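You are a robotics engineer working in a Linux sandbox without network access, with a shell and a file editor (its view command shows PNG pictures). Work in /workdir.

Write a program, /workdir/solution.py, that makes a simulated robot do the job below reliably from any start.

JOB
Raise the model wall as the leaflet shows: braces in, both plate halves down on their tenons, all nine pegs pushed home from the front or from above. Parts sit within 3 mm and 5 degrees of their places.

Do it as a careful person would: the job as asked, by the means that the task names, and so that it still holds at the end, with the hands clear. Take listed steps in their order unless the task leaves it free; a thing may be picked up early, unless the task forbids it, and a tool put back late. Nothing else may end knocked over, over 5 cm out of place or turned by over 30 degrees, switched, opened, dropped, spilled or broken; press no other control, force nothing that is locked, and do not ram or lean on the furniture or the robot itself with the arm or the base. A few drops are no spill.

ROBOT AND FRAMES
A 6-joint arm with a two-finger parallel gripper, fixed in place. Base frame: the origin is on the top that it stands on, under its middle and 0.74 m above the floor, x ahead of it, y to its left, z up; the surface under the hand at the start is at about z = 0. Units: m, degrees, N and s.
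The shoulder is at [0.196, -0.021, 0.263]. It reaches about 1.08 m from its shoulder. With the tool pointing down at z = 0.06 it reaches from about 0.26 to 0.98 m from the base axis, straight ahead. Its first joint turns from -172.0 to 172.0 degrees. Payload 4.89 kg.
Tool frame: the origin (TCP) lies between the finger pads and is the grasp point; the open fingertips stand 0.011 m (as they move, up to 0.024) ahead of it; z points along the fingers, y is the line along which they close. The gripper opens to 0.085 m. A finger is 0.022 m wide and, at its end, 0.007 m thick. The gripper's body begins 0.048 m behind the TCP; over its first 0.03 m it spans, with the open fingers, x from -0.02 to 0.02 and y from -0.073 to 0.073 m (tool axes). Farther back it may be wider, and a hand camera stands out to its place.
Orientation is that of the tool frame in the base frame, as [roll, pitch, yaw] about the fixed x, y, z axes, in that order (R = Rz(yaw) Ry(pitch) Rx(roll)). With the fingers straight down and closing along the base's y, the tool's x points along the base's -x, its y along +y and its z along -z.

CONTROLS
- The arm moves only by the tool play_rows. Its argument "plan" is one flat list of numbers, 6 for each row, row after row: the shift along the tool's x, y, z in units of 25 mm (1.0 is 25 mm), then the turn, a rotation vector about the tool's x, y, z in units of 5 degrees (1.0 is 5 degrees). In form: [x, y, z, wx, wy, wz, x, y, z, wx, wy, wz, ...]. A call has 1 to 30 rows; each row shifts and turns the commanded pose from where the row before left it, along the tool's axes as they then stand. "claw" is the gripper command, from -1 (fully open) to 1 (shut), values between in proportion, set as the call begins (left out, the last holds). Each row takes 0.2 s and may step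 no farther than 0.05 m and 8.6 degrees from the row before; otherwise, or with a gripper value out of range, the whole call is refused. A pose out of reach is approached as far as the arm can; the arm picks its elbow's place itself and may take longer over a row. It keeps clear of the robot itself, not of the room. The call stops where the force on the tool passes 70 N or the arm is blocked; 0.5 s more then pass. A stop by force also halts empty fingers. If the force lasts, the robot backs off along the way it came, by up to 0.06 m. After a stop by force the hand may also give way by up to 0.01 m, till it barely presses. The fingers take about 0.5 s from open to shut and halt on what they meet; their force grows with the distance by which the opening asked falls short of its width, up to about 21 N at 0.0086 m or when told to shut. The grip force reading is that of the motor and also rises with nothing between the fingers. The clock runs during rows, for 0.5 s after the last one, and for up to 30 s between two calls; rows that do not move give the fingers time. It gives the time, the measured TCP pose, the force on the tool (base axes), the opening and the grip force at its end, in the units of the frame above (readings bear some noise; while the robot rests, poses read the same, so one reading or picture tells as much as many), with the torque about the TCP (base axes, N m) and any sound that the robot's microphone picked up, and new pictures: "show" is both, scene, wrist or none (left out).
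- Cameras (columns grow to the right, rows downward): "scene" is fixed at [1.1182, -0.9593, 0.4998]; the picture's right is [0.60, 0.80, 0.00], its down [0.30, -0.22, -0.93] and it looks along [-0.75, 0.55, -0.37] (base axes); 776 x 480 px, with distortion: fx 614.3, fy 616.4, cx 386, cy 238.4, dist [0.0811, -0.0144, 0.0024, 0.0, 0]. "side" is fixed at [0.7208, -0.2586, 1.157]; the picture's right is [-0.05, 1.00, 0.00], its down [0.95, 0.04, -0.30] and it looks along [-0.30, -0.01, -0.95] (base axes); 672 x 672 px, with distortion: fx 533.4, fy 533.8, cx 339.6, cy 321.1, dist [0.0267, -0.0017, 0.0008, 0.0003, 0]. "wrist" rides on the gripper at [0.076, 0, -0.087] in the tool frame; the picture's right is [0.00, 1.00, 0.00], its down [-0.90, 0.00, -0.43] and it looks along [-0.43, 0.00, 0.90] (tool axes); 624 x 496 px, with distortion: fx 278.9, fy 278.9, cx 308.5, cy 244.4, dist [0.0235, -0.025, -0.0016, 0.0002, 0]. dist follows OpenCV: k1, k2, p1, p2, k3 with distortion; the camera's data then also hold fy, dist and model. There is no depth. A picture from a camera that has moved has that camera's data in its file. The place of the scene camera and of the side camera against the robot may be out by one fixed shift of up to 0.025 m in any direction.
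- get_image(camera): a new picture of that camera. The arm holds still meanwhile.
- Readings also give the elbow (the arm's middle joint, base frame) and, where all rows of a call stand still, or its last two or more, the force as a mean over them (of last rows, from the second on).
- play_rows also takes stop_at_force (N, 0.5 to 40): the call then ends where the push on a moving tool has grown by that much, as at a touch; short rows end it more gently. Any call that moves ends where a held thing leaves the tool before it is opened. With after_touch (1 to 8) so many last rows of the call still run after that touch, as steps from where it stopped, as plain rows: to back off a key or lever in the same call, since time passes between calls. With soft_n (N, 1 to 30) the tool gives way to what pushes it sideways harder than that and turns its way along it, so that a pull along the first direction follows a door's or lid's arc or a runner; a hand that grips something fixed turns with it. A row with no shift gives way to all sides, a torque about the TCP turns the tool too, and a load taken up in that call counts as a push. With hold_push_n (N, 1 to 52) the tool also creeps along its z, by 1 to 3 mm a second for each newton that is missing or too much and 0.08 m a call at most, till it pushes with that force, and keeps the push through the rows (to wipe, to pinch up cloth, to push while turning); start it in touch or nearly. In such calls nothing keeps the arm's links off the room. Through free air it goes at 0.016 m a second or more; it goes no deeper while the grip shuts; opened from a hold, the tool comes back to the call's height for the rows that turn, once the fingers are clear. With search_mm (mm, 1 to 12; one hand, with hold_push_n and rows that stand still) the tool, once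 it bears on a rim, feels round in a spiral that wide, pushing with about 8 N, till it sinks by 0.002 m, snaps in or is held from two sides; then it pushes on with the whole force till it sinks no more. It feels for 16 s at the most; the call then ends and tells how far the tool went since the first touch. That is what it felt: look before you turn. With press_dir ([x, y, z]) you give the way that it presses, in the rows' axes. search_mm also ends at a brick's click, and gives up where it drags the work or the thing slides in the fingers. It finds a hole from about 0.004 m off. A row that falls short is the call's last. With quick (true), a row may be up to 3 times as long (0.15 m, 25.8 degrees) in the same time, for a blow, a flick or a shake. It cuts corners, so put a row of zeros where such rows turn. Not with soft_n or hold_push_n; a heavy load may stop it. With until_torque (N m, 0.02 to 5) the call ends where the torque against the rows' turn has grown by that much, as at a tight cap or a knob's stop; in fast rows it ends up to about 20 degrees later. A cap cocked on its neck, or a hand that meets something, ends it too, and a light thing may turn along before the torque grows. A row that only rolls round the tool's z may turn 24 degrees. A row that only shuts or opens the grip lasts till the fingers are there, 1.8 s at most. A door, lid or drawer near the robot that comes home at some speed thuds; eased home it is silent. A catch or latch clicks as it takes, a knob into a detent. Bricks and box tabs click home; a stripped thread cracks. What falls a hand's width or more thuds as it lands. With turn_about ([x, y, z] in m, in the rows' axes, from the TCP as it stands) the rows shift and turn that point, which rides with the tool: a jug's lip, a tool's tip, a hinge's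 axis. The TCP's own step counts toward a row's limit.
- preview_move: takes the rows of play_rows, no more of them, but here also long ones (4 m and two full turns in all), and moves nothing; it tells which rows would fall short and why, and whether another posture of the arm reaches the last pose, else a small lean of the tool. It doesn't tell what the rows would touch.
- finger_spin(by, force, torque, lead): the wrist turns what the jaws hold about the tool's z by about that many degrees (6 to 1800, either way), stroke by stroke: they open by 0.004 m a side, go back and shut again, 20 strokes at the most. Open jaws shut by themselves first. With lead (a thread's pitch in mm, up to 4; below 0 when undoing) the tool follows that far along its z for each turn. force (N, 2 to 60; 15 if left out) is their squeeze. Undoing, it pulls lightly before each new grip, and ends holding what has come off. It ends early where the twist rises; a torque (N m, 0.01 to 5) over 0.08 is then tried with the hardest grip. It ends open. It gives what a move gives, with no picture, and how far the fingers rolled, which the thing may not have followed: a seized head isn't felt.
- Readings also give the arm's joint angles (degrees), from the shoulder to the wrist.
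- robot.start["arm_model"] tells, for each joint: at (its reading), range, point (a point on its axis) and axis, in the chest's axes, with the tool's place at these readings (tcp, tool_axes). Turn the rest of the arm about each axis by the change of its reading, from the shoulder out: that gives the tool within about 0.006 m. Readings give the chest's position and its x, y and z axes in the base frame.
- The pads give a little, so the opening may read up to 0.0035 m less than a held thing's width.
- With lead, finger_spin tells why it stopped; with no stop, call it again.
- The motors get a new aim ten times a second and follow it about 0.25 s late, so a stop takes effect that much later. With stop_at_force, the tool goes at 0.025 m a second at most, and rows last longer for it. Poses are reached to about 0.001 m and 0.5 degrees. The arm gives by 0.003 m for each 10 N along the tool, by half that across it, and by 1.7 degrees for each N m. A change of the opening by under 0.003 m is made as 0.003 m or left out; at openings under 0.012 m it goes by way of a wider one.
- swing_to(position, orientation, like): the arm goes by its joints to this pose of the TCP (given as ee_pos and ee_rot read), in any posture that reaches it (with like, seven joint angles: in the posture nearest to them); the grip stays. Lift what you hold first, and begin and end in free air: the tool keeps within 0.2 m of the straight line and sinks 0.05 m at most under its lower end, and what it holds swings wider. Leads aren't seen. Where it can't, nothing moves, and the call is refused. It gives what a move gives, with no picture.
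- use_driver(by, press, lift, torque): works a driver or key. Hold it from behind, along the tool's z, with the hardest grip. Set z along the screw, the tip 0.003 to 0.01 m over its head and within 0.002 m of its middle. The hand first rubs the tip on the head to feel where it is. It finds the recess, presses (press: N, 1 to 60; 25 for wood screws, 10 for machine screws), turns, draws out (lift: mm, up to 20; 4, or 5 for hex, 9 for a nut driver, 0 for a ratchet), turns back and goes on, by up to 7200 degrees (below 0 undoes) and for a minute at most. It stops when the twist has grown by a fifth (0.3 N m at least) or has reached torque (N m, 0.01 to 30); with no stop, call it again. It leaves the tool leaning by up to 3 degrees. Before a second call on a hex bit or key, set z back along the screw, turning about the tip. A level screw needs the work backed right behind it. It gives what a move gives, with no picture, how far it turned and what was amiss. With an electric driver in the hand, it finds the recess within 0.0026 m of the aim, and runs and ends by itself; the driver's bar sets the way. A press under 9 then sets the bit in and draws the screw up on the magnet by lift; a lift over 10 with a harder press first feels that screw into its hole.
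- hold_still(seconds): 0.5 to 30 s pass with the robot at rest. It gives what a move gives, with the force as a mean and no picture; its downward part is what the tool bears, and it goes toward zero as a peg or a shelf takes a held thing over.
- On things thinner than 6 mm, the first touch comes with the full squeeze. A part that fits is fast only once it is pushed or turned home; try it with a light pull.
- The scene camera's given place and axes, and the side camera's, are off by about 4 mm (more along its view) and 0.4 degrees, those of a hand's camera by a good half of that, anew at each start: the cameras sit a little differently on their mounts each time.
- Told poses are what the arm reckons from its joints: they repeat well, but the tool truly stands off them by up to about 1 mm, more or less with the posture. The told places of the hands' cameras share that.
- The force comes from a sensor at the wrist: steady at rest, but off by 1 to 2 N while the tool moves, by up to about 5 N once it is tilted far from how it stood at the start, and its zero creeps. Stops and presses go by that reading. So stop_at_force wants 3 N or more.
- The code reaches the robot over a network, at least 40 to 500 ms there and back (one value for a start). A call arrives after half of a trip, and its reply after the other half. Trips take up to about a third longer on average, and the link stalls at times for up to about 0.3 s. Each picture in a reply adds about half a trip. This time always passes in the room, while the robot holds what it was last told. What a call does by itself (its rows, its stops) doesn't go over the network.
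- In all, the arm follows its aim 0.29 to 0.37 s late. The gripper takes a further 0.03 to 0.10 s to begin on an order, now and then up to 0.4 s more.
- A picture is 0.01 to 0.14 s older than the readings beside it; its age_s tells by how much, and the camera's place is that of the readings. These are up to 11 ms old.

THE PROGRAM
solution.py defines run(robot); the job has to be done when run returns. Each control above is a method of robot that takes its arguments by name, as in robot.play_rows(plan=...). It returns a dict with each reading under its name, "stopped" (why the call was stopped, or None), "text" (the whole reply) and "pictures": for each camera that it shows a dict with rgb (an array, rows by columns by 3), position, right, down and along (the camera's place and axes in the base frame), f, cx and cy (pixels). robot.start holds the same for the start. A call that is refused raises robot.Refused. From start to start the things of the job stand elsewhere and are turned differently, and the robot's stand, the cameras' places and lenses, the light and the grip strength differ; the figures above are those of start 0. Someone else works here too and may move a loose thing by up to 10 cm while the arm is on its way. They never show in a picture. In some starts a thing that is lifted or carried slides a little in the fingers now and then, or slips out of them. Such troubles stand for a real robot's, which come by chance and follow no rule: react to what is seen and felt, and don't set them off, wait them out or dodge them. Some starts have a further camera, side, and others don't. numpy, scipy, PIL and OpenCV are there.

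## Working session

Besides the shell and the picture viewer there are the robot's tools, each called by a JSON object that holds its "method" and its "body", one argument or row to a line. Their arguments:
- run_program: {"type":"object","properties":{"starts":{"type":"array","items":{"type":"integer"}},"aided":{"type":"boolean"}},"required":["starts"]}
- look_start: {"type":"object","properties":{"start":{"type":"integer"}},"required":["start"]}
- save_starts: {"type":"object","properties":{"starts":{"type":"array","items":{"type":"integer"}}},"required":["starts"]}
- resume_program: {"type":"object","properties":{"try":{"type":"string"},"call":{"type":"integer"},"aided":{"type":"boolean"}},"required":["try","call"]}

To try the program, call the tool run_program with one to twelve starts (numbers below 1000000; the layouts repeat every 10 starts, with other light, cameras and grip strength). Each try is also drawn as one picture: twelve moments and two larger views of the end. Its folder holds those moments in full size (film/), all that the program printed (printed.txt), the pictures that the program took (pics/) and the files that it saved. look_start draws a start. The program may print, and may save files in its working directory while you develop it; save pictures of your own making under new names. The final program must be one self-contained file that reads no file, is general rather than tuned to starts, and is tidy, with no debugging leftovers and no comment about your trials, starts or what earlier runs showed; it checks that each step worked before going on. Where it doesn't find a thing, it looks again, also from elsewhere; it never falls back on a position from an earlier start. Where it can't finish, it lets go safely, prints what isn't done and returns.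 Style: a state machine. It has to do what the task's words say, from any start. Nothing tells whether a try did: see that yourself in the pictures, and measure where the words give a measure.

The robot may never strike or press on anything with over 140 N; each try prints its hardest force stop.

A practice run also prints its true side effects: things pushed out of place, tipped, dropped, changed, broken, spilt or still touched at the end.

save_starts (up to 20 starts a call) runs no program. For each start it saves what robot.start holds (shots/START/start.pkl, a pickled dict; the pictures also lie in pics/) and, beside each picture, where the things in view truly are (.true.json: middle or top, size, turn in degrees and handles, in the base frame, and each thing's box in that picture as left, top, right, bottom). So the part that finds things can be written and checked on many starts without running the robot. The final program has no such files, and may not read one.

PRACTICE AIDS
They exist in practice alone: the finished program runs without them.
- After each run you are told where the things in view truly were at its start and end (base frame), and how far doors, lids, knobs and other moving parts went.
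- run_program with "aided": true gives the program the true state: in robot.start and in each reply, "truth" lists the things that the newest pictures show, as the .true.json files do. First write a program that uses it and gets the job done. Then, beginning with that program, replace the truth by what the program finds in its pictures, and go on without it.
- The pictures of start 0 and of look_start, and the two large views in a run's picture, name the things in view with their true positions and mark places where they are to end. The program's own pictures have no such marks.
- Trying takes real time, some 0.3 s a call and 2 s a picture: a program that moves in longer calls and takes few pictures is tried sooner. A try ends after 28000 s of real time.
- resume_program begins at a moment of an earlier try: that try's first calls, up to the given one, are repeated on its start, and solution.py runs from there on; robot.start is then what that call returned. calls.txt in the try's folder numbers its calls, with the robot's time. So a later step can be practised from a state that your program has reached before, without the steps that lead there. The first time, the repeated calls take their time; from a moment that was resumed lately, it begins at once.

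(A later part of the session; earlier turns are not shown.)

```bash
cd /workdir && cat src/00* src/10* src/20* src/30* 2>/dev/null
```

```text
import collections
import contextlib
import itertools

import cv2
import numpy as np
from scipy.optimize import linprog
from scipy.spatial import ConvexHull
from scipy.spatial.transform import Rotation

MM = 0.001
DEG = np.pi / 180
EX, EY, EZ = np.eye(3)


# ---------------------------------------------------------------- poses

def unit(v):
    v = np.asarray(v, float)
    return v / (np.linalg.norm(v, axis=-1, keepdims=True) + 1e-12)


def pose(position=(0, 0, 0), rotation=None):
    T = np.eye(4)
    T[:3, 3] = position
    if rotation is not None:
        T[:3, :3] = rotation
    return T


def shift(x=0.0, y=0.0, z=0.0):
    return pose((x, y, z))


def spin(rotvec):
    return cv2.Rodrigues(np.asarray(rotvec, float).reshape(3, 1))[0]


def turn(axis, degrees):
    return pose(rotation=spin(np.asarray(axis) * degrees * DEG))


def about(point, axis, degrees):
    """A turn about a line through a point."""
    return pose(point) @ turn(unit(axis), degrees) @ pose(-point)


def twist(x):
    return pose(x[:3], spin(x[3:]))


def rotvec(T):
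    return Rotation.from_matrix(T[:3, :3]).as_rotvec()


def inverse(T):
    return np.linalg.inv(T)


def apply(T, points):
    return points @ T[:3, :3].T + T[:3, 3]


def moved(T, offset):
    return pose(T[:3, 3] + offset, T[:3, :3])


def axes(z, x):
    """The rotation with this z axis whose x axis is nearest to x."""
    z = unit(z)
    x = unit(x - z * (z @ x))
    return np.column_stack([x, np.cross(z, x), z])


def apart(A, B):
    """Distance (m) and angle (degrees) between two poses."""
    cosine = (np.trace(A[:3, :3].T @ B[:3, :3]) - 1) / 2
    return np.linalg.norm(A[:3, 3] - B[:3, 3]), np.arccos(np.clip(cosine, -1, 1)) / DEG


def line(A, B, step, angle=7.0):
    """Evenly spaced poses from after A up to B."""
    distance, degrees = apart(A, B)
    count = int(max(1, np.ceil(distance / step), np.ceil(degrees / angle)))
    rotation = rotvec(inverse(A) @ B)
    return [pose(A[:3, 3] + s * (B[:3, 3] - A[:3, 3]), A[:3, :3] @ spin(s * rotation))
            for s in np.arange(1, count + 1) / count]


def path(stops, step):
    """Poses along straight lines from after the first stop through the others."""
    return [T for A, B in zip(stops, stops[1:]) for T in line(A, B, step)]


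# ---------------------------------------------------------------- the kit's shapes
# The wall's frame: x to the right as seen from the front, y to the back, z up,
# with the origin on the bench under the middle post. Drawings are in mm.

def rectangle(centre, u, v):
    return [np.asarray(centre, float) + a * u + b * v for a, b in ((-1, -1), (1, -1), (1, 1), (-1, 1))]


def ring(centre, u, v, diameter, sides=12):
    angles = (np.arange(sides) + 0.5) * 2 * np.pi / sides
    radius = diameter / 2 / np.cos(np.pi / sides)
    return [np.asarray(centre, float) + radius * (np.cos(a) * u + np.sin(a) * v) for a in angles]


def box(x0, x1, y0, y1, z0, z1):
    return [[(x0, y0, z), (x1, y0, z), (x1, y1, z), (x0, y1, z)] for z in (z0, z1)]


def tenon(root, along, u, v, length, width, thickness, chamfer):
    sections = ((0, 0), (length - chamfer, 0), (length, chamfer))
    return [rectangle(root + s * along, (width / 2 - less) * u, (thickness / 2 - less) * v) for s, less in sections]


def hull_planes(points):
    planes = ConvexHull(points).equations
    return planes[np.unique(np.round(planes, 5) + 0.0, axis=0, return_index=True)[1]]


class Shape:
    """Convex solids, each a stack of sections, and the rims of the holes in their faces.

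    It keeps sample points on the edges (to be matched with pictures) and on the faces.
    """

    BEVEL = 0.65 * MM

    def __init__(self, solids, rims=(), bevelled=0, rounded=(), step=2 * MM):
        solids = [np.array(s, float) * MM for s in solids]
        self.solids = [s.reshape(-1, 3) for s in solids]
        self.corners = np.vstack(self.solids)
        self.hulls = [hull_planes(corners) for corners in self.solids]
        self.centre = (self.corners.min(0) + self.corners.max(0)) / 2
        self.half = self.corners.max(0) - self.centre
        self.radius = np.linalg.norm(self.corners - self.centre, axis=1).max()
        edges = []
        for k, solid in enumerate(solids):
            pairs = [(a, b) for section in solid for a, b in zip(section, np.roll(section, 1, 0))]
            pairs += list(zip(solid[:-1].reshape(-1, 3), solid[1:].reshape(-1, 3)))
            for a, b in pairs:
                planes = self.hulls[k]
                n1, n2 = planes[np.argsort(-(planes[:, :3] @ (a + b) / 2 + planes[:, 3]))[:2], :3]
                edges.append((a, b, n1, n2, self.BEVEL * (k < bevelled), False, k in rounded))
        for rim in rims:
            rim = np.array(rim, float) * MM
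            for a, b in zip(rim, np.roll(rim, 1, 0)):
                inward = unit(rim.mean(0) - (a + b) / 2)
                edges.append((a, b, inward, inward, 0.0, True, False))
        self._sample_edges(edges, step)
        self.outline = np.vstack([self.corners, self.point[~self.rim][::4]])

    def depth(self, points):
        """How far points lie outside the shape, at least (below zero inside)."""
        return np.min([(points @ h[:, :3].T + h[:, 3]).max(-1) for h in self.hulls], axis=0)

    def _sample_edges(self, edges, step):
        rows = []
        for number, (a, b, *rest) in enumerate(edges):
            count = max(1, int(np.linalg.norm(b - a) / step))
            rows += [(a + (i + 0.5) / count * (b - a), unit(b - a), number * 100 + i // 12, *rest)
                     for i in range(count)]
        point, tangent, group, n1, n2, bevel, rim, smooth = map(np.array, zip(*rows))
        u = unit(np.cross(tangent, (0.31, 0.57, 0.76)))
        v = np.cross(tangent, u)
        filled = sum(self.depth(point + 0.2 * MM * (np.cos(a) * u + np.sin(a) * v)) < 1e-6
                     for a in np.arange(24) * np.pi / 12 + 0.0123)
        keep = rim | (filled < 11) | (smooth & (filled < 14))
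        self.point, self.tangent, self.group = point[keep], tangent[keep], group[keep]
        self.n1, self.n2, self.bevel = n1[keep], n2[keep], bevel[keep]
        self.rim, self.smooth = rim[keep], (smooth & ((n1 * n2).sum(1) > 0.9))[keep]

    def hides(self, points, eye):
        """Which of the points can't be seen from the eye (all in the shape's frame)."""
        hidden = np.zeros(len(points), bool)
        sight = eye - points
        along = np.clip(((self.centre - points) * sight).sum(1) / (sight * sight).sum(1), 0, 1)
        near = np.flatnonzero(np.linalg.norm(points + along[:, None] * sight - self.centre, axis=1) < self.radius)
        for hull in self.hulls if len(near) else ():
            height = points[near] @ hull[:, :3].T + hull[:, 3] + 0.03 * MM
            slope = sight[near] @ hull[:, :3].T
            crossing = -height / np.where(np.abs(slope) < 1e-12, 1e-12, slope)
            enter = np.where(slope <= -1e-12, crossing, 0).max(1)
            leave = np.where(slope > -1e-12, crossing, 1).min(1)
            hidden[near] |= np.maximum(enter, 0) < np.minimum(leave, 1)
        return hidden


POSTS_X = (-215, 0, 235)
SILL_TOP, POST_HEIGHT, PLATE_HEIGHT, HALF_DEPTH = 44, 144, 48, 22
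POST_WIDTH, BRACE_RUN = 40, 60
PEG_HOLE_Z, LAP_PEG_X = 10.5, 34
LOWER_HOLES_X, UPPER_HOLES_X = (-215, -135, -80, 0), (80, 155, 235)
BLOCK_TOP, BLOCK_PITCH = 50, 40
PEG_HEAD, PEG_SHANK = 18, 44


def sill_shape():
    rims = [rectangle((x, 0, SILL_TOP), 15.3 * EX, 8.25 * EY) for x in POSTS_X]
    return Shape([box(-247, 267, -22, 22, 12, SILL_TOP), box(-265, 285, -50, 50, 0, 12)], rims, bevelled=2)


def post_shape():
    solids = [box(-20, 20, -22, 22, 0, POST_HEIGHT),
              tenon(0 * EZ, -EZ, EX, EY, 26, 30.1, 16.1, 1.5),
              tenon(POST_HEIGHT * EZ, EZ, EX, EY, 21, 30.1, 12.1, 2)]
    rims = [rectangle((s * 20, 0, POST_HEIGHT - BRACE_RUN), 5.2 * EY, 12.05 * EZ) for s in (-1, 1)]
    rims += [ring((0, s * 6.05, POST_HEIGHT + PEG_HOLE_Z), EX, EZ, 7.6) for s in (-1, 1)]
    return Shape(solids, rims, bevelled=1)


def brace_shape():
    """x runs along the brace, y points to its long side and z goes through its holes."""
    half = BRACE_RUN / np.sqrt(2)
    solids = [[[(10.5 - half, -10.5, z), (half - 10.5, -10.5, z), (half + 10.5, 10.5, z), (-half - 10.5, 10.5, z)]
               for z in (-9, 9)]]
    rims = []
    for s in (-1, 1):
        root, along, across = s * half * EX, unit((s, -1, 0)), unit((s, 1, 0))
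        solids.append(tenon(root, along, across, EZ, 18.8, 24.1, 10.1, 1.7))
        rims += [ring(root + 10.4 * along + z * EZ, EX, EY, 7.6) for z in (-5.05, 5.05)]
    return Shape(solids, rims, bevelled=1)


def side_holes(places):
    return [ring((x, s * HALF_DEPTH, PEG_HOLE_Z), EX, EZ, 7.1) for x in places for s in (-1, 1)]


def lower_plate_shape():
    rims = side_holes(LOWER_HOLES_X) + [rectangle((0, 0, 24), 15.3 * EX, 6.3 * EY)]
    rims += [ring((s * LAP_PEG_X, 0, 24), EX, EY, 7.5) for s in (-1, 1)]
    return Shape([box(-247, -50.2, -22, 22, 0, 48), box(-50.2, 50, -22, 22, 0, 24)], rims, bevelled=1)


def upper_plate_shape():
    rims = side_holes(UPPER_HOLES_X) + [ring((s * LAP_PEG_X, 0, 48), EX, EY, 7.5) for s in (-1, 1)]
    return Shape([box(50.2, 267, -22, 22, 0, 48), box(-50, 50.2, -22, 22, 24, 48)], rims, bevelled=2)


def peg_shape():
    """z runs from the tip to the head; the origin is under the head."""
    head = [ring(z * EZ, EX, EY, width, 8) for z, width in ((0, 13), (PEG_HEAD - 1.1, 13), (PEG_HEAD - 0.5, 11.8))]
    shank = [ring(z * EZ, EX, EY, width, 24) for z, width in ((-PEG_SHANK, 2.2), (10 - PEG_SHANK, 6.6), (0, 6.6))]
    return Shape([head, shank], rounded=(1,), step=1 * MM)


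SILL, POST, BRACE, PEG = sill_shape(), post_shape(), brace_shape(), peg_shape()
PLATES = LOWER, UPPER = lower_plate_shape(), upper_plate_shape()
BLOCK = Shape([box(-60, 60, -60, 60, 0, BLOCK_TOP)], bevelled=1)


class Thing:
    """A shape and its pose: in the base frame, or in the tool's frame while it is held."""

    def __init__(self, shape, T, held=False):
        self.shape, self.pose, self.held = shape, T, held

    def at(self, tool):
        return tool @ self.pose if self.held else self.pose

    @property
    def centre(self):
        return apply(self.pose, self.shape.centre)

    @property
    def lowest(self):
        return apply(self.pose, self.shape.corners)[:, 2].min()

    def heights(self, points):
        """How high the thing's top is over these points of the bench; zero beside it."""
        top = np.zeros(len(points))
        for hull in self.shape.hulls:
            planes = hull @ inverse(self.pose)
            level = -(points[:, :2] @ planes[:, :2].T + planes[:, 3]) / np.where(np.abs(planes[:, 2]) < 1e-6, 1e-6, planes[:, 2])
            up = planes[:, 2] > -1e-6
            top = np.maximum(top, level[:, up].min(1) * (level[:, up].min(1) > level[:, ~up].max(1)))
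        return top


# ---------------------------------------------------------------- the hand's shape (tool frame)

FULL_OPENING = 85 * MM
FITTINGS = [box(58, 98, -16, 16, -122, -80), box(-62, -30, -18, 18, -130, -82)]


def fingertip(opening):
    """How far the fingertips stand ahead of the TCP."""
    return np.sqrt((57.15 * MM) ** 2 - (opening / 2 - 5 * MM) ** 2) - 32.4 * MM


def hand_solids(opening):
    """Convex pieces (mm) that enclose the gripper; the two pads come first."""
    w, tip = opening / 2 / MM, fingertip(opening) / MM
    elbow_y, elbow_z = w + 25.5, tip - 90

    def section(half_x, y0, y1, z):
        return [(-half_x, y0, z), (half_x, y0, z), (half_x, y1, z), (-half_x, y1, z)]

    finger = [[section(11, w, w + 6.5, tip), section(11, w, w + 6.5, tip - 37.5)],
              [section(7, w + 6.5, w + 12, tip - 6), section(8, w + 6.5, w + 14, tip - 40)],
              [section(13, w + 2, w + 14, tip - 38), section(13, w + 1.5, w + 14.5, tip - 46),
               section(18, 6, 20, -77)],
              [section(13, w + 8, w + 31, tip - 39), section(14, w + 8, w + 32, tip - 50),
               section(14, 25, max(elbow_y + 3, 63), min(elbow_z, -76)), section(14, 25, max(elbow_y, 50), -98)]]
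    solids = [[[(x, s * y, z) for x, y, z in part] for part in solid] for solid in finger for s in (-1, 1)]
    solids.append([section(18, -32, 32, -58), section(37, -38, 38, -92), section(38, -38, 38, -150)])
    return solids


def hand_points(opening):
    """Points all over the gripper and its camera."""
    points = []
    for k, solid in enumerate(np.array(s, float) * MM for s in hand_solids(opening) + FITTINGS):
        spacing = (6 if k < 4 else 12) * MM
        for near, far in zip(solid, solid[1:]):
            count = int(np.ceil(np.linalg.norm(far - near, axis=1).max() / spacing))
            for section in np.linspace(near, far, count + 1):
                for a, b in zip(section, np.roll(section, 1, 0)):
                    points += list(np.linspace(a, b, int(np.ceil(np.linalg.norm(b - a) / (1.8 * spacing))), endpoint=False))
    return np.array(points)
```

```bash
cd /workdir && cat src/40* src/45* src/50*
```

```text
# ---------------------------------------------------------------- pictures and edge fitting

def camera_pose(picture):
    rotation = np.column_stack([picture["right"], picture["down"], picture["along"]])
    return pose(picture["position"], Rotation.from_matrix(rotation).as_matrix())


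def lookup(image, pixels, interpolation=cv2.INTER_LINEAR):
    pixels = np.asarray(pixels, np.float32)
    grid = pixels if pixels.ndim == 3 else pixels[:, None]
    values = cv2.remap(image, grid[..., 0], grid[..., 1], interpolation, borderMode=cv2.BORDER_REPLICATE)
    return values if pixels.ndim == 3 else values[:, 0]


class HandCamera:
    """Where the camera sits on the tool: at first as it is told, then as calibrated."""

    def __init__(self, mount):
        self.mount = mount


class View:
    """One picture of the hand's camera."""

    def __init__(self, picture, camera, tool, opening):
        self.image = picture["rgb"].astype(np.float32)
        self.lens = {key: picture[key] for key in ("f", "fy", "cx", "cy", "dist")}
        self.camera, self.tool, self.opening = camera, tool, opening
        self.open_area = np.pad(np.ones(np.array(self.image.shape[:2]) - 8, np.uint8), 4)
        self.open_area = self.without([apply(self.tool, np.reshape(s, (-1, 3)) * MM) for s in hand_solids(opening)])

    @property
    def eye(self):
        return self.tool @ self.camera.mount

    def pixels(self, local):
        """Where points, given in the camera's frame, appear."""
        depth = np.maximum(local[..., 2], 1e-3)
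        x, y = np.clip(local[..., 0] / depth, -1.45, 1.45), np.clip(local[..., 1] / depth, -1.2, 1.2)
        k1, k2, p1, p2, k3 = self.lens["dist"]
        r = np.minimum(x * x + y * y, 2.4)
        gain = 1 + r * (k1 + r * (k2 + r * k3))
        return np.stack([self.lens["f"] * (x * gain + 2 * p1 * x * y + p2 * (r + 2 * x * x)) + self.lens["cx"],
                         self.lens["fy"] * (y * gain + 2 * p2 * x * y + p1 * (r + 2 * y * y)) + self.lens["cy"]], -1)

    def project(self, points):
        return self.pixels(apply(inverse(self.eye), points))

    def without(self, solids):
        """The open part of the picture, less what these convex solids (their corners) cover."""
        area = self.open_area.copy()
        for corners in solids:
            local = apply(inverse(self.eye), np.linspace(corners[:, None], corners[None], 5).reshape(-1, 3))
            local = local[local[:, 2] > 10 * MM]
            if len(local):
                cv2.fillConvexPoly(area, cv2.convexHull(np.round(self.pixels(local)).astype(np.int32)), 0)
        return cv2.erode(area, np.ones((5, 5), np.uint8))

    def sees(self, points, things):
        """Which of the points (base frame) lie in the picture and are hidden by none of the things."""
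        seen = lookup(self.open_area, self.project(points), cv2.INTER_NEAREST) > 0
        seen &= apply(inverse(self.eye), points)[:, 2] > 30 * MM
        for thing in things:
            index = np.flatnonzero(seen)
            if len(index):
                back = inverse(thing.at(self.tool))
                seen[index] = ~thing.shape.hides(apply(back, points[index]), apply(back, self.eye[:3, 3]))
        return seen

    def worth(self, thing):
        """How well the view shows a thing: whole and near is best."""
        points = apply(thing.at(self.tool), thing.shape.outline)
        return self.sees(points, ()).mean() ** 2 / np.linalg.norm(points.mean(0) - self.eye[:3, 3])

    def profiles(self, pixels, normals, reach):
        """The colour steps met along each normal, every half pixel: offsets, sizes and signed brightness."""
        offsets = np.arange(-reach - 1, reach + 1.1, 0.5)
        across = pixels[:, None] + offsets[None, :, None] * normals[:, None]
        tangents = normals[:, None, ::-1] * (-1, 1)
        colour = sum(lookup(self.image, across + s * tangents, cv2.INTER_CUBIC) for s in (-1.3, 0, 1.3)) / 3
        step = colour[:, 2:] - colour[:, :-2]
        gain = np.sqrt(130 / (colour.mean((1, 2)) + 25))[:, None]
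        return offsets[1:-1], np.linalg.norm(step, axis=2) * gain, step.mean(2)


class Edges:
    """The edge samples of a thing that a view should show."""

    def __init__(self, thing, view, things, farthest):
        shape, T = thing.shape, thing.at(view.tool)
        sight = apply(inverse(T), view.eye[:3, 3]) - shape.point
        distance = np.linalg.norm(sight, axis=1)
        sight = unit(sight)
        facing1, facing2 = (shape.n1 * sight).sum(1), (shape.n2 * sight).sum(1)
        crease = facing1 * facing2 > 0
        points = apply(T, shape.point)
        usable = (distance < farthest) & (points[:, 2] > 2 * MM) & ~(shape.smooth & crease)
        usable &= np.abs((shape.tangent * sight).sum(1)) < 0.97
        index = np.flatnonzero(usable)
        if len(index):
            index = index[view.sees(points[index], [thing] + [t for t in things if t is not thing])]
        self.thing, self.view, self.count = thing, view, len(index)
        if not self.count:
            return
        self.point, self.rim, self.crease = shape.point[index], shape.rim[index], crease[index]
        pixels = view.project(points[index])

        def heading(directions):
            return view.project(points[index] + 0.5 * MM * directions[index] @ T[:3, :3].T) - pixels

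        along = unit(heading(shape.tangent))
        self.normal = along[:, ::-1] * (-1, 1)
        n1, n2 = shape.n1, shape.n2
        cosine = (n1 * n2).sum(1, keepdims=True)
        on_face1, on_face2 = unit(cosine * n1 - n2), unit(cosine * n2 - n1)
        side1 = (heading(np.where(shape.rim[:, None], n1, on_face1)) * self.normal).sum(1)
        side2 = (heading(on_face2) * self.normal).sum(1)
        self.side = np.sign(side1)
        self.outer1 = np.abs(side1) < np.abs(side2)
        bevel = shape.bevel[index, None]
        self.bevel1, self.bevel2 = bevel * on_face1[index], bevel * on_face2[index]
        gaps = (pixels[None] - pixels[:, None]).astype(np.float32)
        over = np.abs(np.einsum("ijk,ik->ij", gaps, self.normal.astype(np.float32)))
        beside = np.abs(np.einsum("ijk,ik->ij", gaps, along.astype(np.float32)))
        crowded = ((over > 0.5) & (over < 2.4) & (beside < 2.5) & (np.abs(along @ along.T) > 0.95)).any(1)
        groups, members, sizes = np.unique(shape.group[index], return_inverse=True, return_counts=True)
        self.share = np.where(crowded & ~self.rim, 0.1, 1.0) / (0.3 ** 2 + sizes[members] * 0.1 ** 2)

    def steps(self, reach):
        """The model's points in the base frame, and the picture's edges around them."""
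        points = apply(self.thing.at(self.view.tool), self.point)
        offsets, size, rise = self.view.profiles(self.view.project(points), self.normal, reach)
        peak = np.zeros(size.shape, bool)
        peak[:, 1:-1] = (size[:, 1:-1] >= size[:, :-2]) & (size[:, 1:-1] > size[:, 2:])
        darker1 = rise * self.side[:, None] < 0
        peak &= darker1 | ~self.rim[:, None]
        return points, offsets, size, darker1, peak * np.clip((size - 4) / 18, 0, 1)

    def gradient(self, points):
        """Pixels along the normal for each metre that a point moves."""
        here = self.view.project(points)
        return np.stack([((self.view.project(points + 1e-4 * e) - here) * self.normal).sum(1) for e in np.eye(3)], 1) / 1e-4

    def match(self, reach):
        """Points, gradients, how far the nearest edge is (pixels), and how clear it is (0 to 1)."""
        points, offsets, size, darker1, clear = self.steps(reach)
        best = (clear * np.exp(-(offsets / reach) ** 2)).argmax(1).clip(1, len(offsets) - 2)
        row = np.arange(self.count)
        before, top, after = size[row, best - 1], size[row, best], size[row, best + 1]
        offset = offsets[best] + 0.5 * np.clip(0.5 * (before - after) / np.minimum(before - 2 * top + after, -1e-6), -1, 1)
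        gradient = self.gradient(points)
        first = np.where(self.crease, darker1[row, best], self.outer1)
        bevel = np.where(first[:, None], self.bevel1, self.bevel2) @ self.thing.at(self.view.tool)[:3, :3].T
        return points, gradient, offset - (gradient * bevel).sum(1), clear[row, best]


def leverage(frame, points, gradient):
    """Pixels for each unit of a twist in this frame."""
    local, slope = apply(inverse(frame), points), gradient @ frame[:3, :3]
    return np.hstack([slope, np.cross(local, slope)])


class Guess:
    """A pose to be refined: things that move as one, and their spread (mm, degrees) in a frame."""

    def __init__(self, things, frame, spread):
        self.things, self.frame = things, frame
        self.spread = np.array(spread, float) * np.repeat([MM, DEG], 3)
        self.starts = [thing.pose for thing in things]
        self.x = np.zeros(6)
        self.support = self.samples = 0
        self.error = self.spread

    def set(self, x):
        self.x = x
        change = self.frame @ twist(x) @ inverse(self.frame)
        for thing, start in zip(self.things, self.starts):
            thing.pose = change @ start

    def leverage(self, view, points, gradient):
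        frame = moved(self.frame, self.frame[:3, :3] @ self.x[:3])
        return leverage(view.tool @ frame if self.things[0].held else frame, points, gradient)

    def edges(self, views, things, farthest):
        found = (Edges(thing, view, things, farthest) for thing in self.things for view in views)
        return [edges for edges in found if edges.count]


def scan(guess, views, things, farthest=0.45):
    """Searches the guess's whole spread for the pose that meets most edges."""
    rng = np.random.default_rng(0)
    reach, responses, levers, weights = 20, [], [], []
    for edges in guess.edges(views, things, farthest):
        points, offsets, _, _, clear = edges.steps(reach)
        responses.append(clear)
        levers.append(guess.leverage(edges.view, points, edges.gradient(points)))
        weights.append(edges.share * np.where(edges.rim, 1.5, 1))
    if not responses:
        return
    keep = rng.permutation(sum(map(len, weights)))[:500]
    response, lever, weight = (np.concatenate(x)[keep] for x in (responses, levers, weights))
    rows = np.arange(len(keep))[:, None]
    tries = rng.normal(size=(2500, 6)) * guess.spread * 1.2 - guess.x
    tries[0] = 0
    for blur, narrowing in ((2.2, 0.3), (1.5, 0.12), (1.0, 0.05), (0.8, 0)):
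        kernel = np.exp(-0.5 * ((offsets[:, None] - offsets) / blur) ** 2)
        soft = np.pad((response[:, :, None] * kernel[None]).max(1), ((0, 0), (1, 1)))
        columns = np.clip(np.rint((lever @ tries.T - offsets[0]) * 2) + 1, 0, len(offsets) + 1).astype(int)
        score = weight @ soft[rows, columns] / weight.sum()
        score -= 0.004 * (((tries + guess.x) / guess.spread) ** 2).sum(1)
        best = tries[np.argsort(-score)[:25]]
        tries = np.vstack([best, np.repeat(best, 40, 0) + rng.normal(size=(1000, 6)) * guess.spread * narrowing])
    guess.set(guess.x + best[0])


def refine(guesses, views, things, farthest=0.45, play=0.0, free_mount=False, reaches=(3, 2.5, 2, 2)):
    """Least squares on the edges. Each view may be out by play (m); free_mount frees the camera's mount."""
    camera = views[0].camera
    spread = np.concatenate([g.spread for g in guesses] + [np.full(3 * len(views), play + 1e-7)]
                            + [np.repeat([3 * MM, 0.3 * DEG], 3) if free_mount else np.full(6, 1e-8)])
    first_view, x = 6 * len(guesses), np.zeros(len(spread))
    x[:first_view] = np.concatenate([g.x for g in guesses])
    tools, mount = [view.tool for view in views], camera.mount
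    for turn_number, reach in enumerate(reaches):
        if turn_number % 3 == 0:
            sets = [g.edges(views, things, farthest) for g in guesses]
        normal, right = np.diag(1 / spread ** 2), -x / spread ** 2
        for k, (guess, edge_sets) in enumerate(zip(guesses, sets)):
            met, total, guess.samples = np.zeros(2), np.zeros(2), 0
            for edges in edge_sets:
                points, gradient, miss, clear = edges.match(reach)
                rows = np.zeros((edges.count, len(x)))
                rows[:, 6 * k:6 * k + 6] = guess.leverage(edges.view, points, gradient)
                rows[:, -6:] = -leverage(edges.view.eye, points, gradient)
                if not edges.thing.held:
                    column = first_view + 3 * views.index(edges.view)
                    rows[:, column:column + 3] = -gradient
                weight = edges.share * clear / (1 + (miss / (0.3 * reach)) ** 2) ** 2
                normal += rows.T @ (rows * weight[:, None])
                right += rows.T @ (weight * miss)
                shares = edges.share * np.array([~edges.rim, edges.rim])
                met += shares @ (np.minimum(2 * clear, 1) * (np.abs(miss) < 0.9))
                total += shares.sum(1)
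                guess.samples += edges.count
            guess.support = (met @ (1, 3)) / (total @ (1, 3) + 1e-9)
        covariance = np.linalg.inv(normal * np.outer(spread, spread)) * np.outer(spread, spread)
        x = x + covariance @ right
        for k, guess in enumerate(guesses):
            guess.set(x[6 * k:6 * k + 6])
            guess.error = np.sqrt(np.diag(covariance)[6 * k:6 * k + 6])
        for k, (view, tool) in enumerate(zip(views, tools)):
            view.tool = moved(tool, x[first_view + 3 * k:first_view + 3 * k + 3])
        if free_mount:
            camera.mount = mount @ twist(x[-6:])
    for view, tool in zip(views, tools):
        view.tool = tool


def calibrate(thing, views):
    """Fits the camera's mount and the pose of a thing that the views show from all sides."""
    rows, offsets = [1e-1 * np.eye(6)], [np.zeros(6)]
    for view in views:
        copy = Thing(thing.shape, thing.pose)
        guess = Guess([copy], pose(thing.centre), (4, 4, 4, 0.4, 0.4, 0.5))
        scan(guess, [view], [])
        refine([guess], [view], [])
        rows.append(guess.support ** 2 * np.hstack([np.eye(3), -view.eye[:3, :3]]))
        offsets.append(guess.support ** 2 * guess.x[:3])
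    x = np.linalg.lstsq(np.vstack(rows), np.concatenate(offsets), rcond=None)[0]
    thing.pose = moved(thing.pose, x[:3])
    views[0].camera.mount = views[0].camera.mount @ pose(x[3:])
    guess = Guess([thing], pose(thing.centre), (3, 3, 1.5, 0.4, 0.4, 1))
    refine([guess], views, [], play=1.5 * MM, free_mount=True, reaches=(5, 4, 4, 3, 3, 3))
    refine([guess], views, [], play=0.3 * MM, free_mount=True)
    return guess


# ---------------------------------------------------------------- finding things on the bench

# For each shape, the sides that it can lie on.
UNDERSIDES = {SILL: [-EZ], BLOCK: [-EZ], POST: [EX, EY], BRACE: [-EZ, EY, -EY],
              LOWER: [-EZ, EZ, EY, -EY], UPPER: [-EZ, EZ, EY, -EY], PEG: [unit(EX - 0.085 * EZ), EZ]}


def resting(shape, underside):
    """The pose of a shape that lies on this side over the origin."""
    T = pose(rotation=axes(-underside, np.roll(underside, 1)).T)
    return moved(T, -np.append(apply(T, shape.centre)[:2], apply(T, shape.corners)[:, 2].min()))


def nearest_side(shape, down):
    """The side to lie on that is nearest to a direction in the shape's frame."""
    sides = [turn(EZ, a)[:3, :3] @ UNDERSIDES[PEG][0] for a in range(0, 360, 45)] if shape is PEG else np.vstack([np.eye(3), -np.eye(3)])
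    return max(sides, key=lambda side: side @ down)


def propped(thing, others):
    """The pose that a thing comes to if it is lowered onto the others."""
    T = thing.pose
    for _ in range(4):
        points, centre = apply(T, thing.shape.outline), apply(T, thing.shape.centre)
        ground = np.max([other.heights(points) for other in others], axis=0)
        rise = np.column_stack([np.ones(len(points)), points[:, :2] - centre[:2]])
        up, a, b = linprog((1, 0, 0), -rise, points[:, 2] - ground, bounds=[(None, None), (-0.2, 0.2), (-0.2, 0.2)]).x
        T = moved(about(centre, (b, -a, 0), np.arctan(np.hypot(a, b)) / DEG) @ T, up * EZ)
    return T


class Finder:
    """Searches a patch of the bench for wood of a given outline, then tries the edges there."""

    def __init__(self, views, known, frame, extent, cell):
        self.views, self.known, self.frame, self.cell = views, [], frame, cell
        x0, x1, y0, y1 = extent
        self.grid = np.stack(np.meshgrid(np.arange(x0, x1, cell), np.arange(y0, y1, cell), [0.0]), -1)[:, :, 0]
        # The camera flattens highlights; this undoes that.
        colours = [np.log(-np.log(1 - (cv2.GaussianBlur(view.image, (0, 0), 0.7) + 8) / 275)) for view in views]
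        self.maps = [np.dstack([colour[..., :2].mean(2) - colour[..., 2], colour.mean(2)]) for colour in colours]
        self.pass_over(known)
        samples = np.concatenate([layer[np.isfinite(layer[..., 0])] for layer in self.layers(0.0)] + [[(0, 0)]])
        grey, light = np.percentile(samples[:, 0], 40), np.percentile(samples[:, 1], 65)
        # Wood is yellower than the grey bench, or else lighter.
        self.maps = [np.clip((m[..., 0] - grey + 0.3 * np.maximum(m[..., 1] - light, 0) - 0.19) / 0.13, -1, 1).astype(np.float32)
                     for m in self.maps]

    def pass_over(self, things):
        self.known += things
        for view, values in zip(self.views, self.maps):
            values[view.without([apply(thing.at(view.tool), solid) for thing in things for solid in thing.shape.solids]) == 0] = np.nan

    def layers(self, height):
        """What each view shows over the patch at this height."""
        points = apply(self.frame, self.grid + height * EZ)
        for view, values in zip(self.views, self.maps):
            pixels = view.project(points)
            pixels[apply(inverse(view.eye), points)[..., 2] < 0.03] = 0
            yield lookup(values, pixels)

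    def matches(self, shape, underside):
        """Scores and poses where the shape's cross-section fits what all views show to be wood."""
        rest = resting(shape, underside)
        top = apply(rest, shape.corners)[:, 2].max()
        height = top * {SILL: 0.2, LOWER: 0.45, PEG: 0.4}.get(shape, 0.7)
        wood = np.nan_to_num(np.fmin.reduce(list(self.layers(height)))).astype(np.float32)
        half = int((shape.radius + 0.012) / self.cell) + 1
        across = np.arange(-half, half + 1) * self.cell
        outside = shape.depth(apply(inverse(rest), np.stack(np.meshgrid(across, across, [height]), -1)[:, :, 0]))
        inner, band = outside <= 0, (outside > 2 * MM) & (outside < 10 * MM)
        kernel = (0.55 * inner / inner.sum() - 0.45 * band / band.sum()).astype(np.float32)
        yaws = np.arange(0, 360, 3 if shape.radius > 0.14 else 6)
        scores = np.array([cv2.filter2D(wood, -1, cv2.warpAffine(kernel, cv2.getRotationMatrix2D((half, half), -float(yaw), 1),
                                                                kernel.shape), borderType=cv2.BORDER_CONSTANT) for yaw in yaws])
        found, gap = [], int(max(0.015, 0.3 * shape.radius) / self.cell)
        while len(found) < 14 and scores.max() > 0.15:
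            k, row, column = np.unravel_index(scores.argmax(), scores.shape)
            found.append((scores.max(), self.frame @ pose(self.grid[row, column]) @ turn(EZ, yaws[k]) @ rest))
            scores[np.abs((yaws - yaws[k] + 180) % 360 - 180) < 25, max(row - gap, 0):row + gap, max(column - gap, 0):column + gap] = 0
        return found

    def fit(self, shape, T, tilt=0.3):
        thing = Thing(shape, T)
        guess = Guess([thing], pose(thing.centre), (4, 4, 1.5 + tilt / 2, tilt, tilt, min(6, 0.2 / shape.radius)))
        views = sorted(self.views, key=lambda view: -view.worth(thing))[:3]
        scan(guess, views, self.known, farthest=1.2)
        refine([guess], views, self.known, farthest=1.2, play=1.5 * MM)
        return guess.support if guess.samples > 30 else 0.0, thing

    def fits(self, shape, T, fallen):
        """The fits for a match: flat on the bench and, if it may have fallen there, on what it would touch."""
        thing = Thing(shape, T)
        if not any(overlap(thing, other) for other in self.known):
            yield self.fit(shape, T)
        low = [other for other in self.known if not other.held and other.centre[2] < 0.07]
        thing.pose = propped(thing, low) if fallen else T
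        if apart(T, thing.pose)[0] > 2 * MM and not any(overlap(thing, other) for other in self.known):
            yield self.fit(shape, thing.pose, tilt=3)

    def find(self, shape, count=1, fallen=False, least=0.66):
        """Up to count things of this shape, the clearest first; fallen ones may lie on any side."""
        matches = [m for side in UNDERSIDES[shape][:None if fallen else 1] for m in self.matches(shape, side)]
        fits = ((support, score, thing) for score, T in sorted(matches, key=lambda match: -match[0])
                for support, thing in self.fits(shape, T, fallen))
        found = []
        for support, _, thing in sorted(itertools.islice(fits, (20 if fallen else 6) + 2 * count), key=lambda fit: -fit[0] - 0.3 * fit[1]):
            if support > least and len(found) < count and not any(overlap(thing, other) for other in found):
                found.append(thing)
        return found


def overlap(a, b):
    """Whether two things would take up the same room."""
    def sunk(a, b):
        core = np.vstack([solid.mean(0) + s * (solid - solid.mean(0)) for solid in a.shape.solids for s in (0, 0.3, 0.6)])
        return (b.shape.depth(apply(inverse(b.pose) @ a.pose, core)) < 0).mean()

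    return not (a.held or b.held) and max(sunk(a, b), sunk(b, a)) > 0.2


# ---------------------------------------------------------------- the arm's kinematics

class Kinematics:
    """The six-joint arm with its elbow up, built from the model that the robot tells."""

    def __init__(self, start):
        model = start["arm_model"]
        used = [k for k, (low, high) in enumerate(model["range"]) if high > low]
        self.used = used
        self.limits = np.array(model["range"], float)[used] * DEG
        q = np.array(model["at"], float)[used] * DEG
        point = np.array(model["point"], float)[used] + start["chest position"]
        normal = np.array([-np.sin(q[0]), np.cos(q[0]), 0])
        tool_z = np.array(model["tool_axes"], float)[2]
        tcp = np.array(model["tcp"]) + start["chest position"]

        def length(a, b):
            return np.linalg.norm(np.cross(b - a, normal))

        self.base = point[0]
        self.upper_arm, self.forearm = length(point[1], point[2]), length(point[2], point[3])
        self.hand = (tcp - point[4]) @ tool_z
        wrist = tcp - self.hand * tool_z
        self.wrist_link, self.offset = length(point[3], wrist), (wrist - self.base) @ normal

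    def joints(self, reading):
        return np.array(reading["joint angles"], float)[self.used] * DEG

    def frames(self, q):
        """The shoulder's axis, the elbow, the first wrist joint, the wrist's centre and the tool's pose."""
        radial = np.array([np.cos(q[0]), np.sin(q[0]), 0])
        normal = np.array([-radial[1], radial[0], 0])
        elbow = self.base + self.upper_arm * (np.sin(q[1]) * radial + np.cos(q[1]) * EZ)
        first = elbow + self.forearm * (np.sin(q[1] + q[2]) * radial + np.cos(q[1] + q[2]) * EZ)
        pitch = q[1] + q[2] - q[3]
        link = np.cos(pitch) * radial - np.sin(pitch) * EZ
        down = -np.sin(pitch) * radial - np.cos(pitch) * EZ
        wrist = first + self.offset * normal + self.wrist_link * link
        z = np.sin(q[4]) * down + np.cos(q[4]) * normal
        side = np.sin(q[4]) * normal - np.cos(q[4]) * down
        x = -np.cos(q[5]) * link + np.sin(q[5]) * side
        y = np.cos(q[5]) * side + np.sin(q[5]) * link
        return normal, elbow, first, wrist, pose(wrist + self.hand * z, np.column_stack([x, y, z]))

    def tool(self, q):
        return self.frames(q)[-1]

    def solve(self, T):
        """The joint angles for a pose of the tool, or None."""
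        x, y, z = T[:3, :3].T
        wrist = T[:3, 3] - self.hand * z - self.base
        distance = np.hypot(wrist[0], wrist[1])
        if distance < self.offset + 0.03:
            return None
        q0 = np.arctan2(wrist[1], wrist[0]) - np.arcsin(self.offset / distance)
        radial = np.array([np.cos(q0), np.sin(q0), 0])
        q4 = np.arccos(np.clip(z[1] * radial[0] - z[0] * radial[1], -1, 1))
        pitch = np.arctan2(-z @ radial, -z[2])
        link = np.cos(pitch) * radial - np.sin(pitch) * EZ
        first = wrist - self.wrist_link * link
        out, up = first @ radial, first[2]
        cosine = (out ** 2 + up ** 2 - self.upper_arm ** 2 - self.forearm ** 2) / (2 * self.upper_arm * self.forearm)
        if abs(cosine) > 1:
            return None
        q2 = np.arccos(cosine)
        q1 = np.arctan2(out, up) - np.arctan2(self.forearm * np.sin(q2), self.upper_arm + self.forearm * cosine)
        return np.array([q0, q1, q2, q1 + q2 - pitch, q4, np.arctan2(y @ link, -x @ link)])

    def slack(self, q):
        """Degrees left to the nearest joint limit, stretched elbow or straight wrist."""
        return min((q - self.limits[:, 0]).min(), (self.limits[:, 1] - q).min(),
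                   q[2] - 16 * DEG, q[4] - 14 * DEG, 166 * DEG - q[4]) / DEG
```

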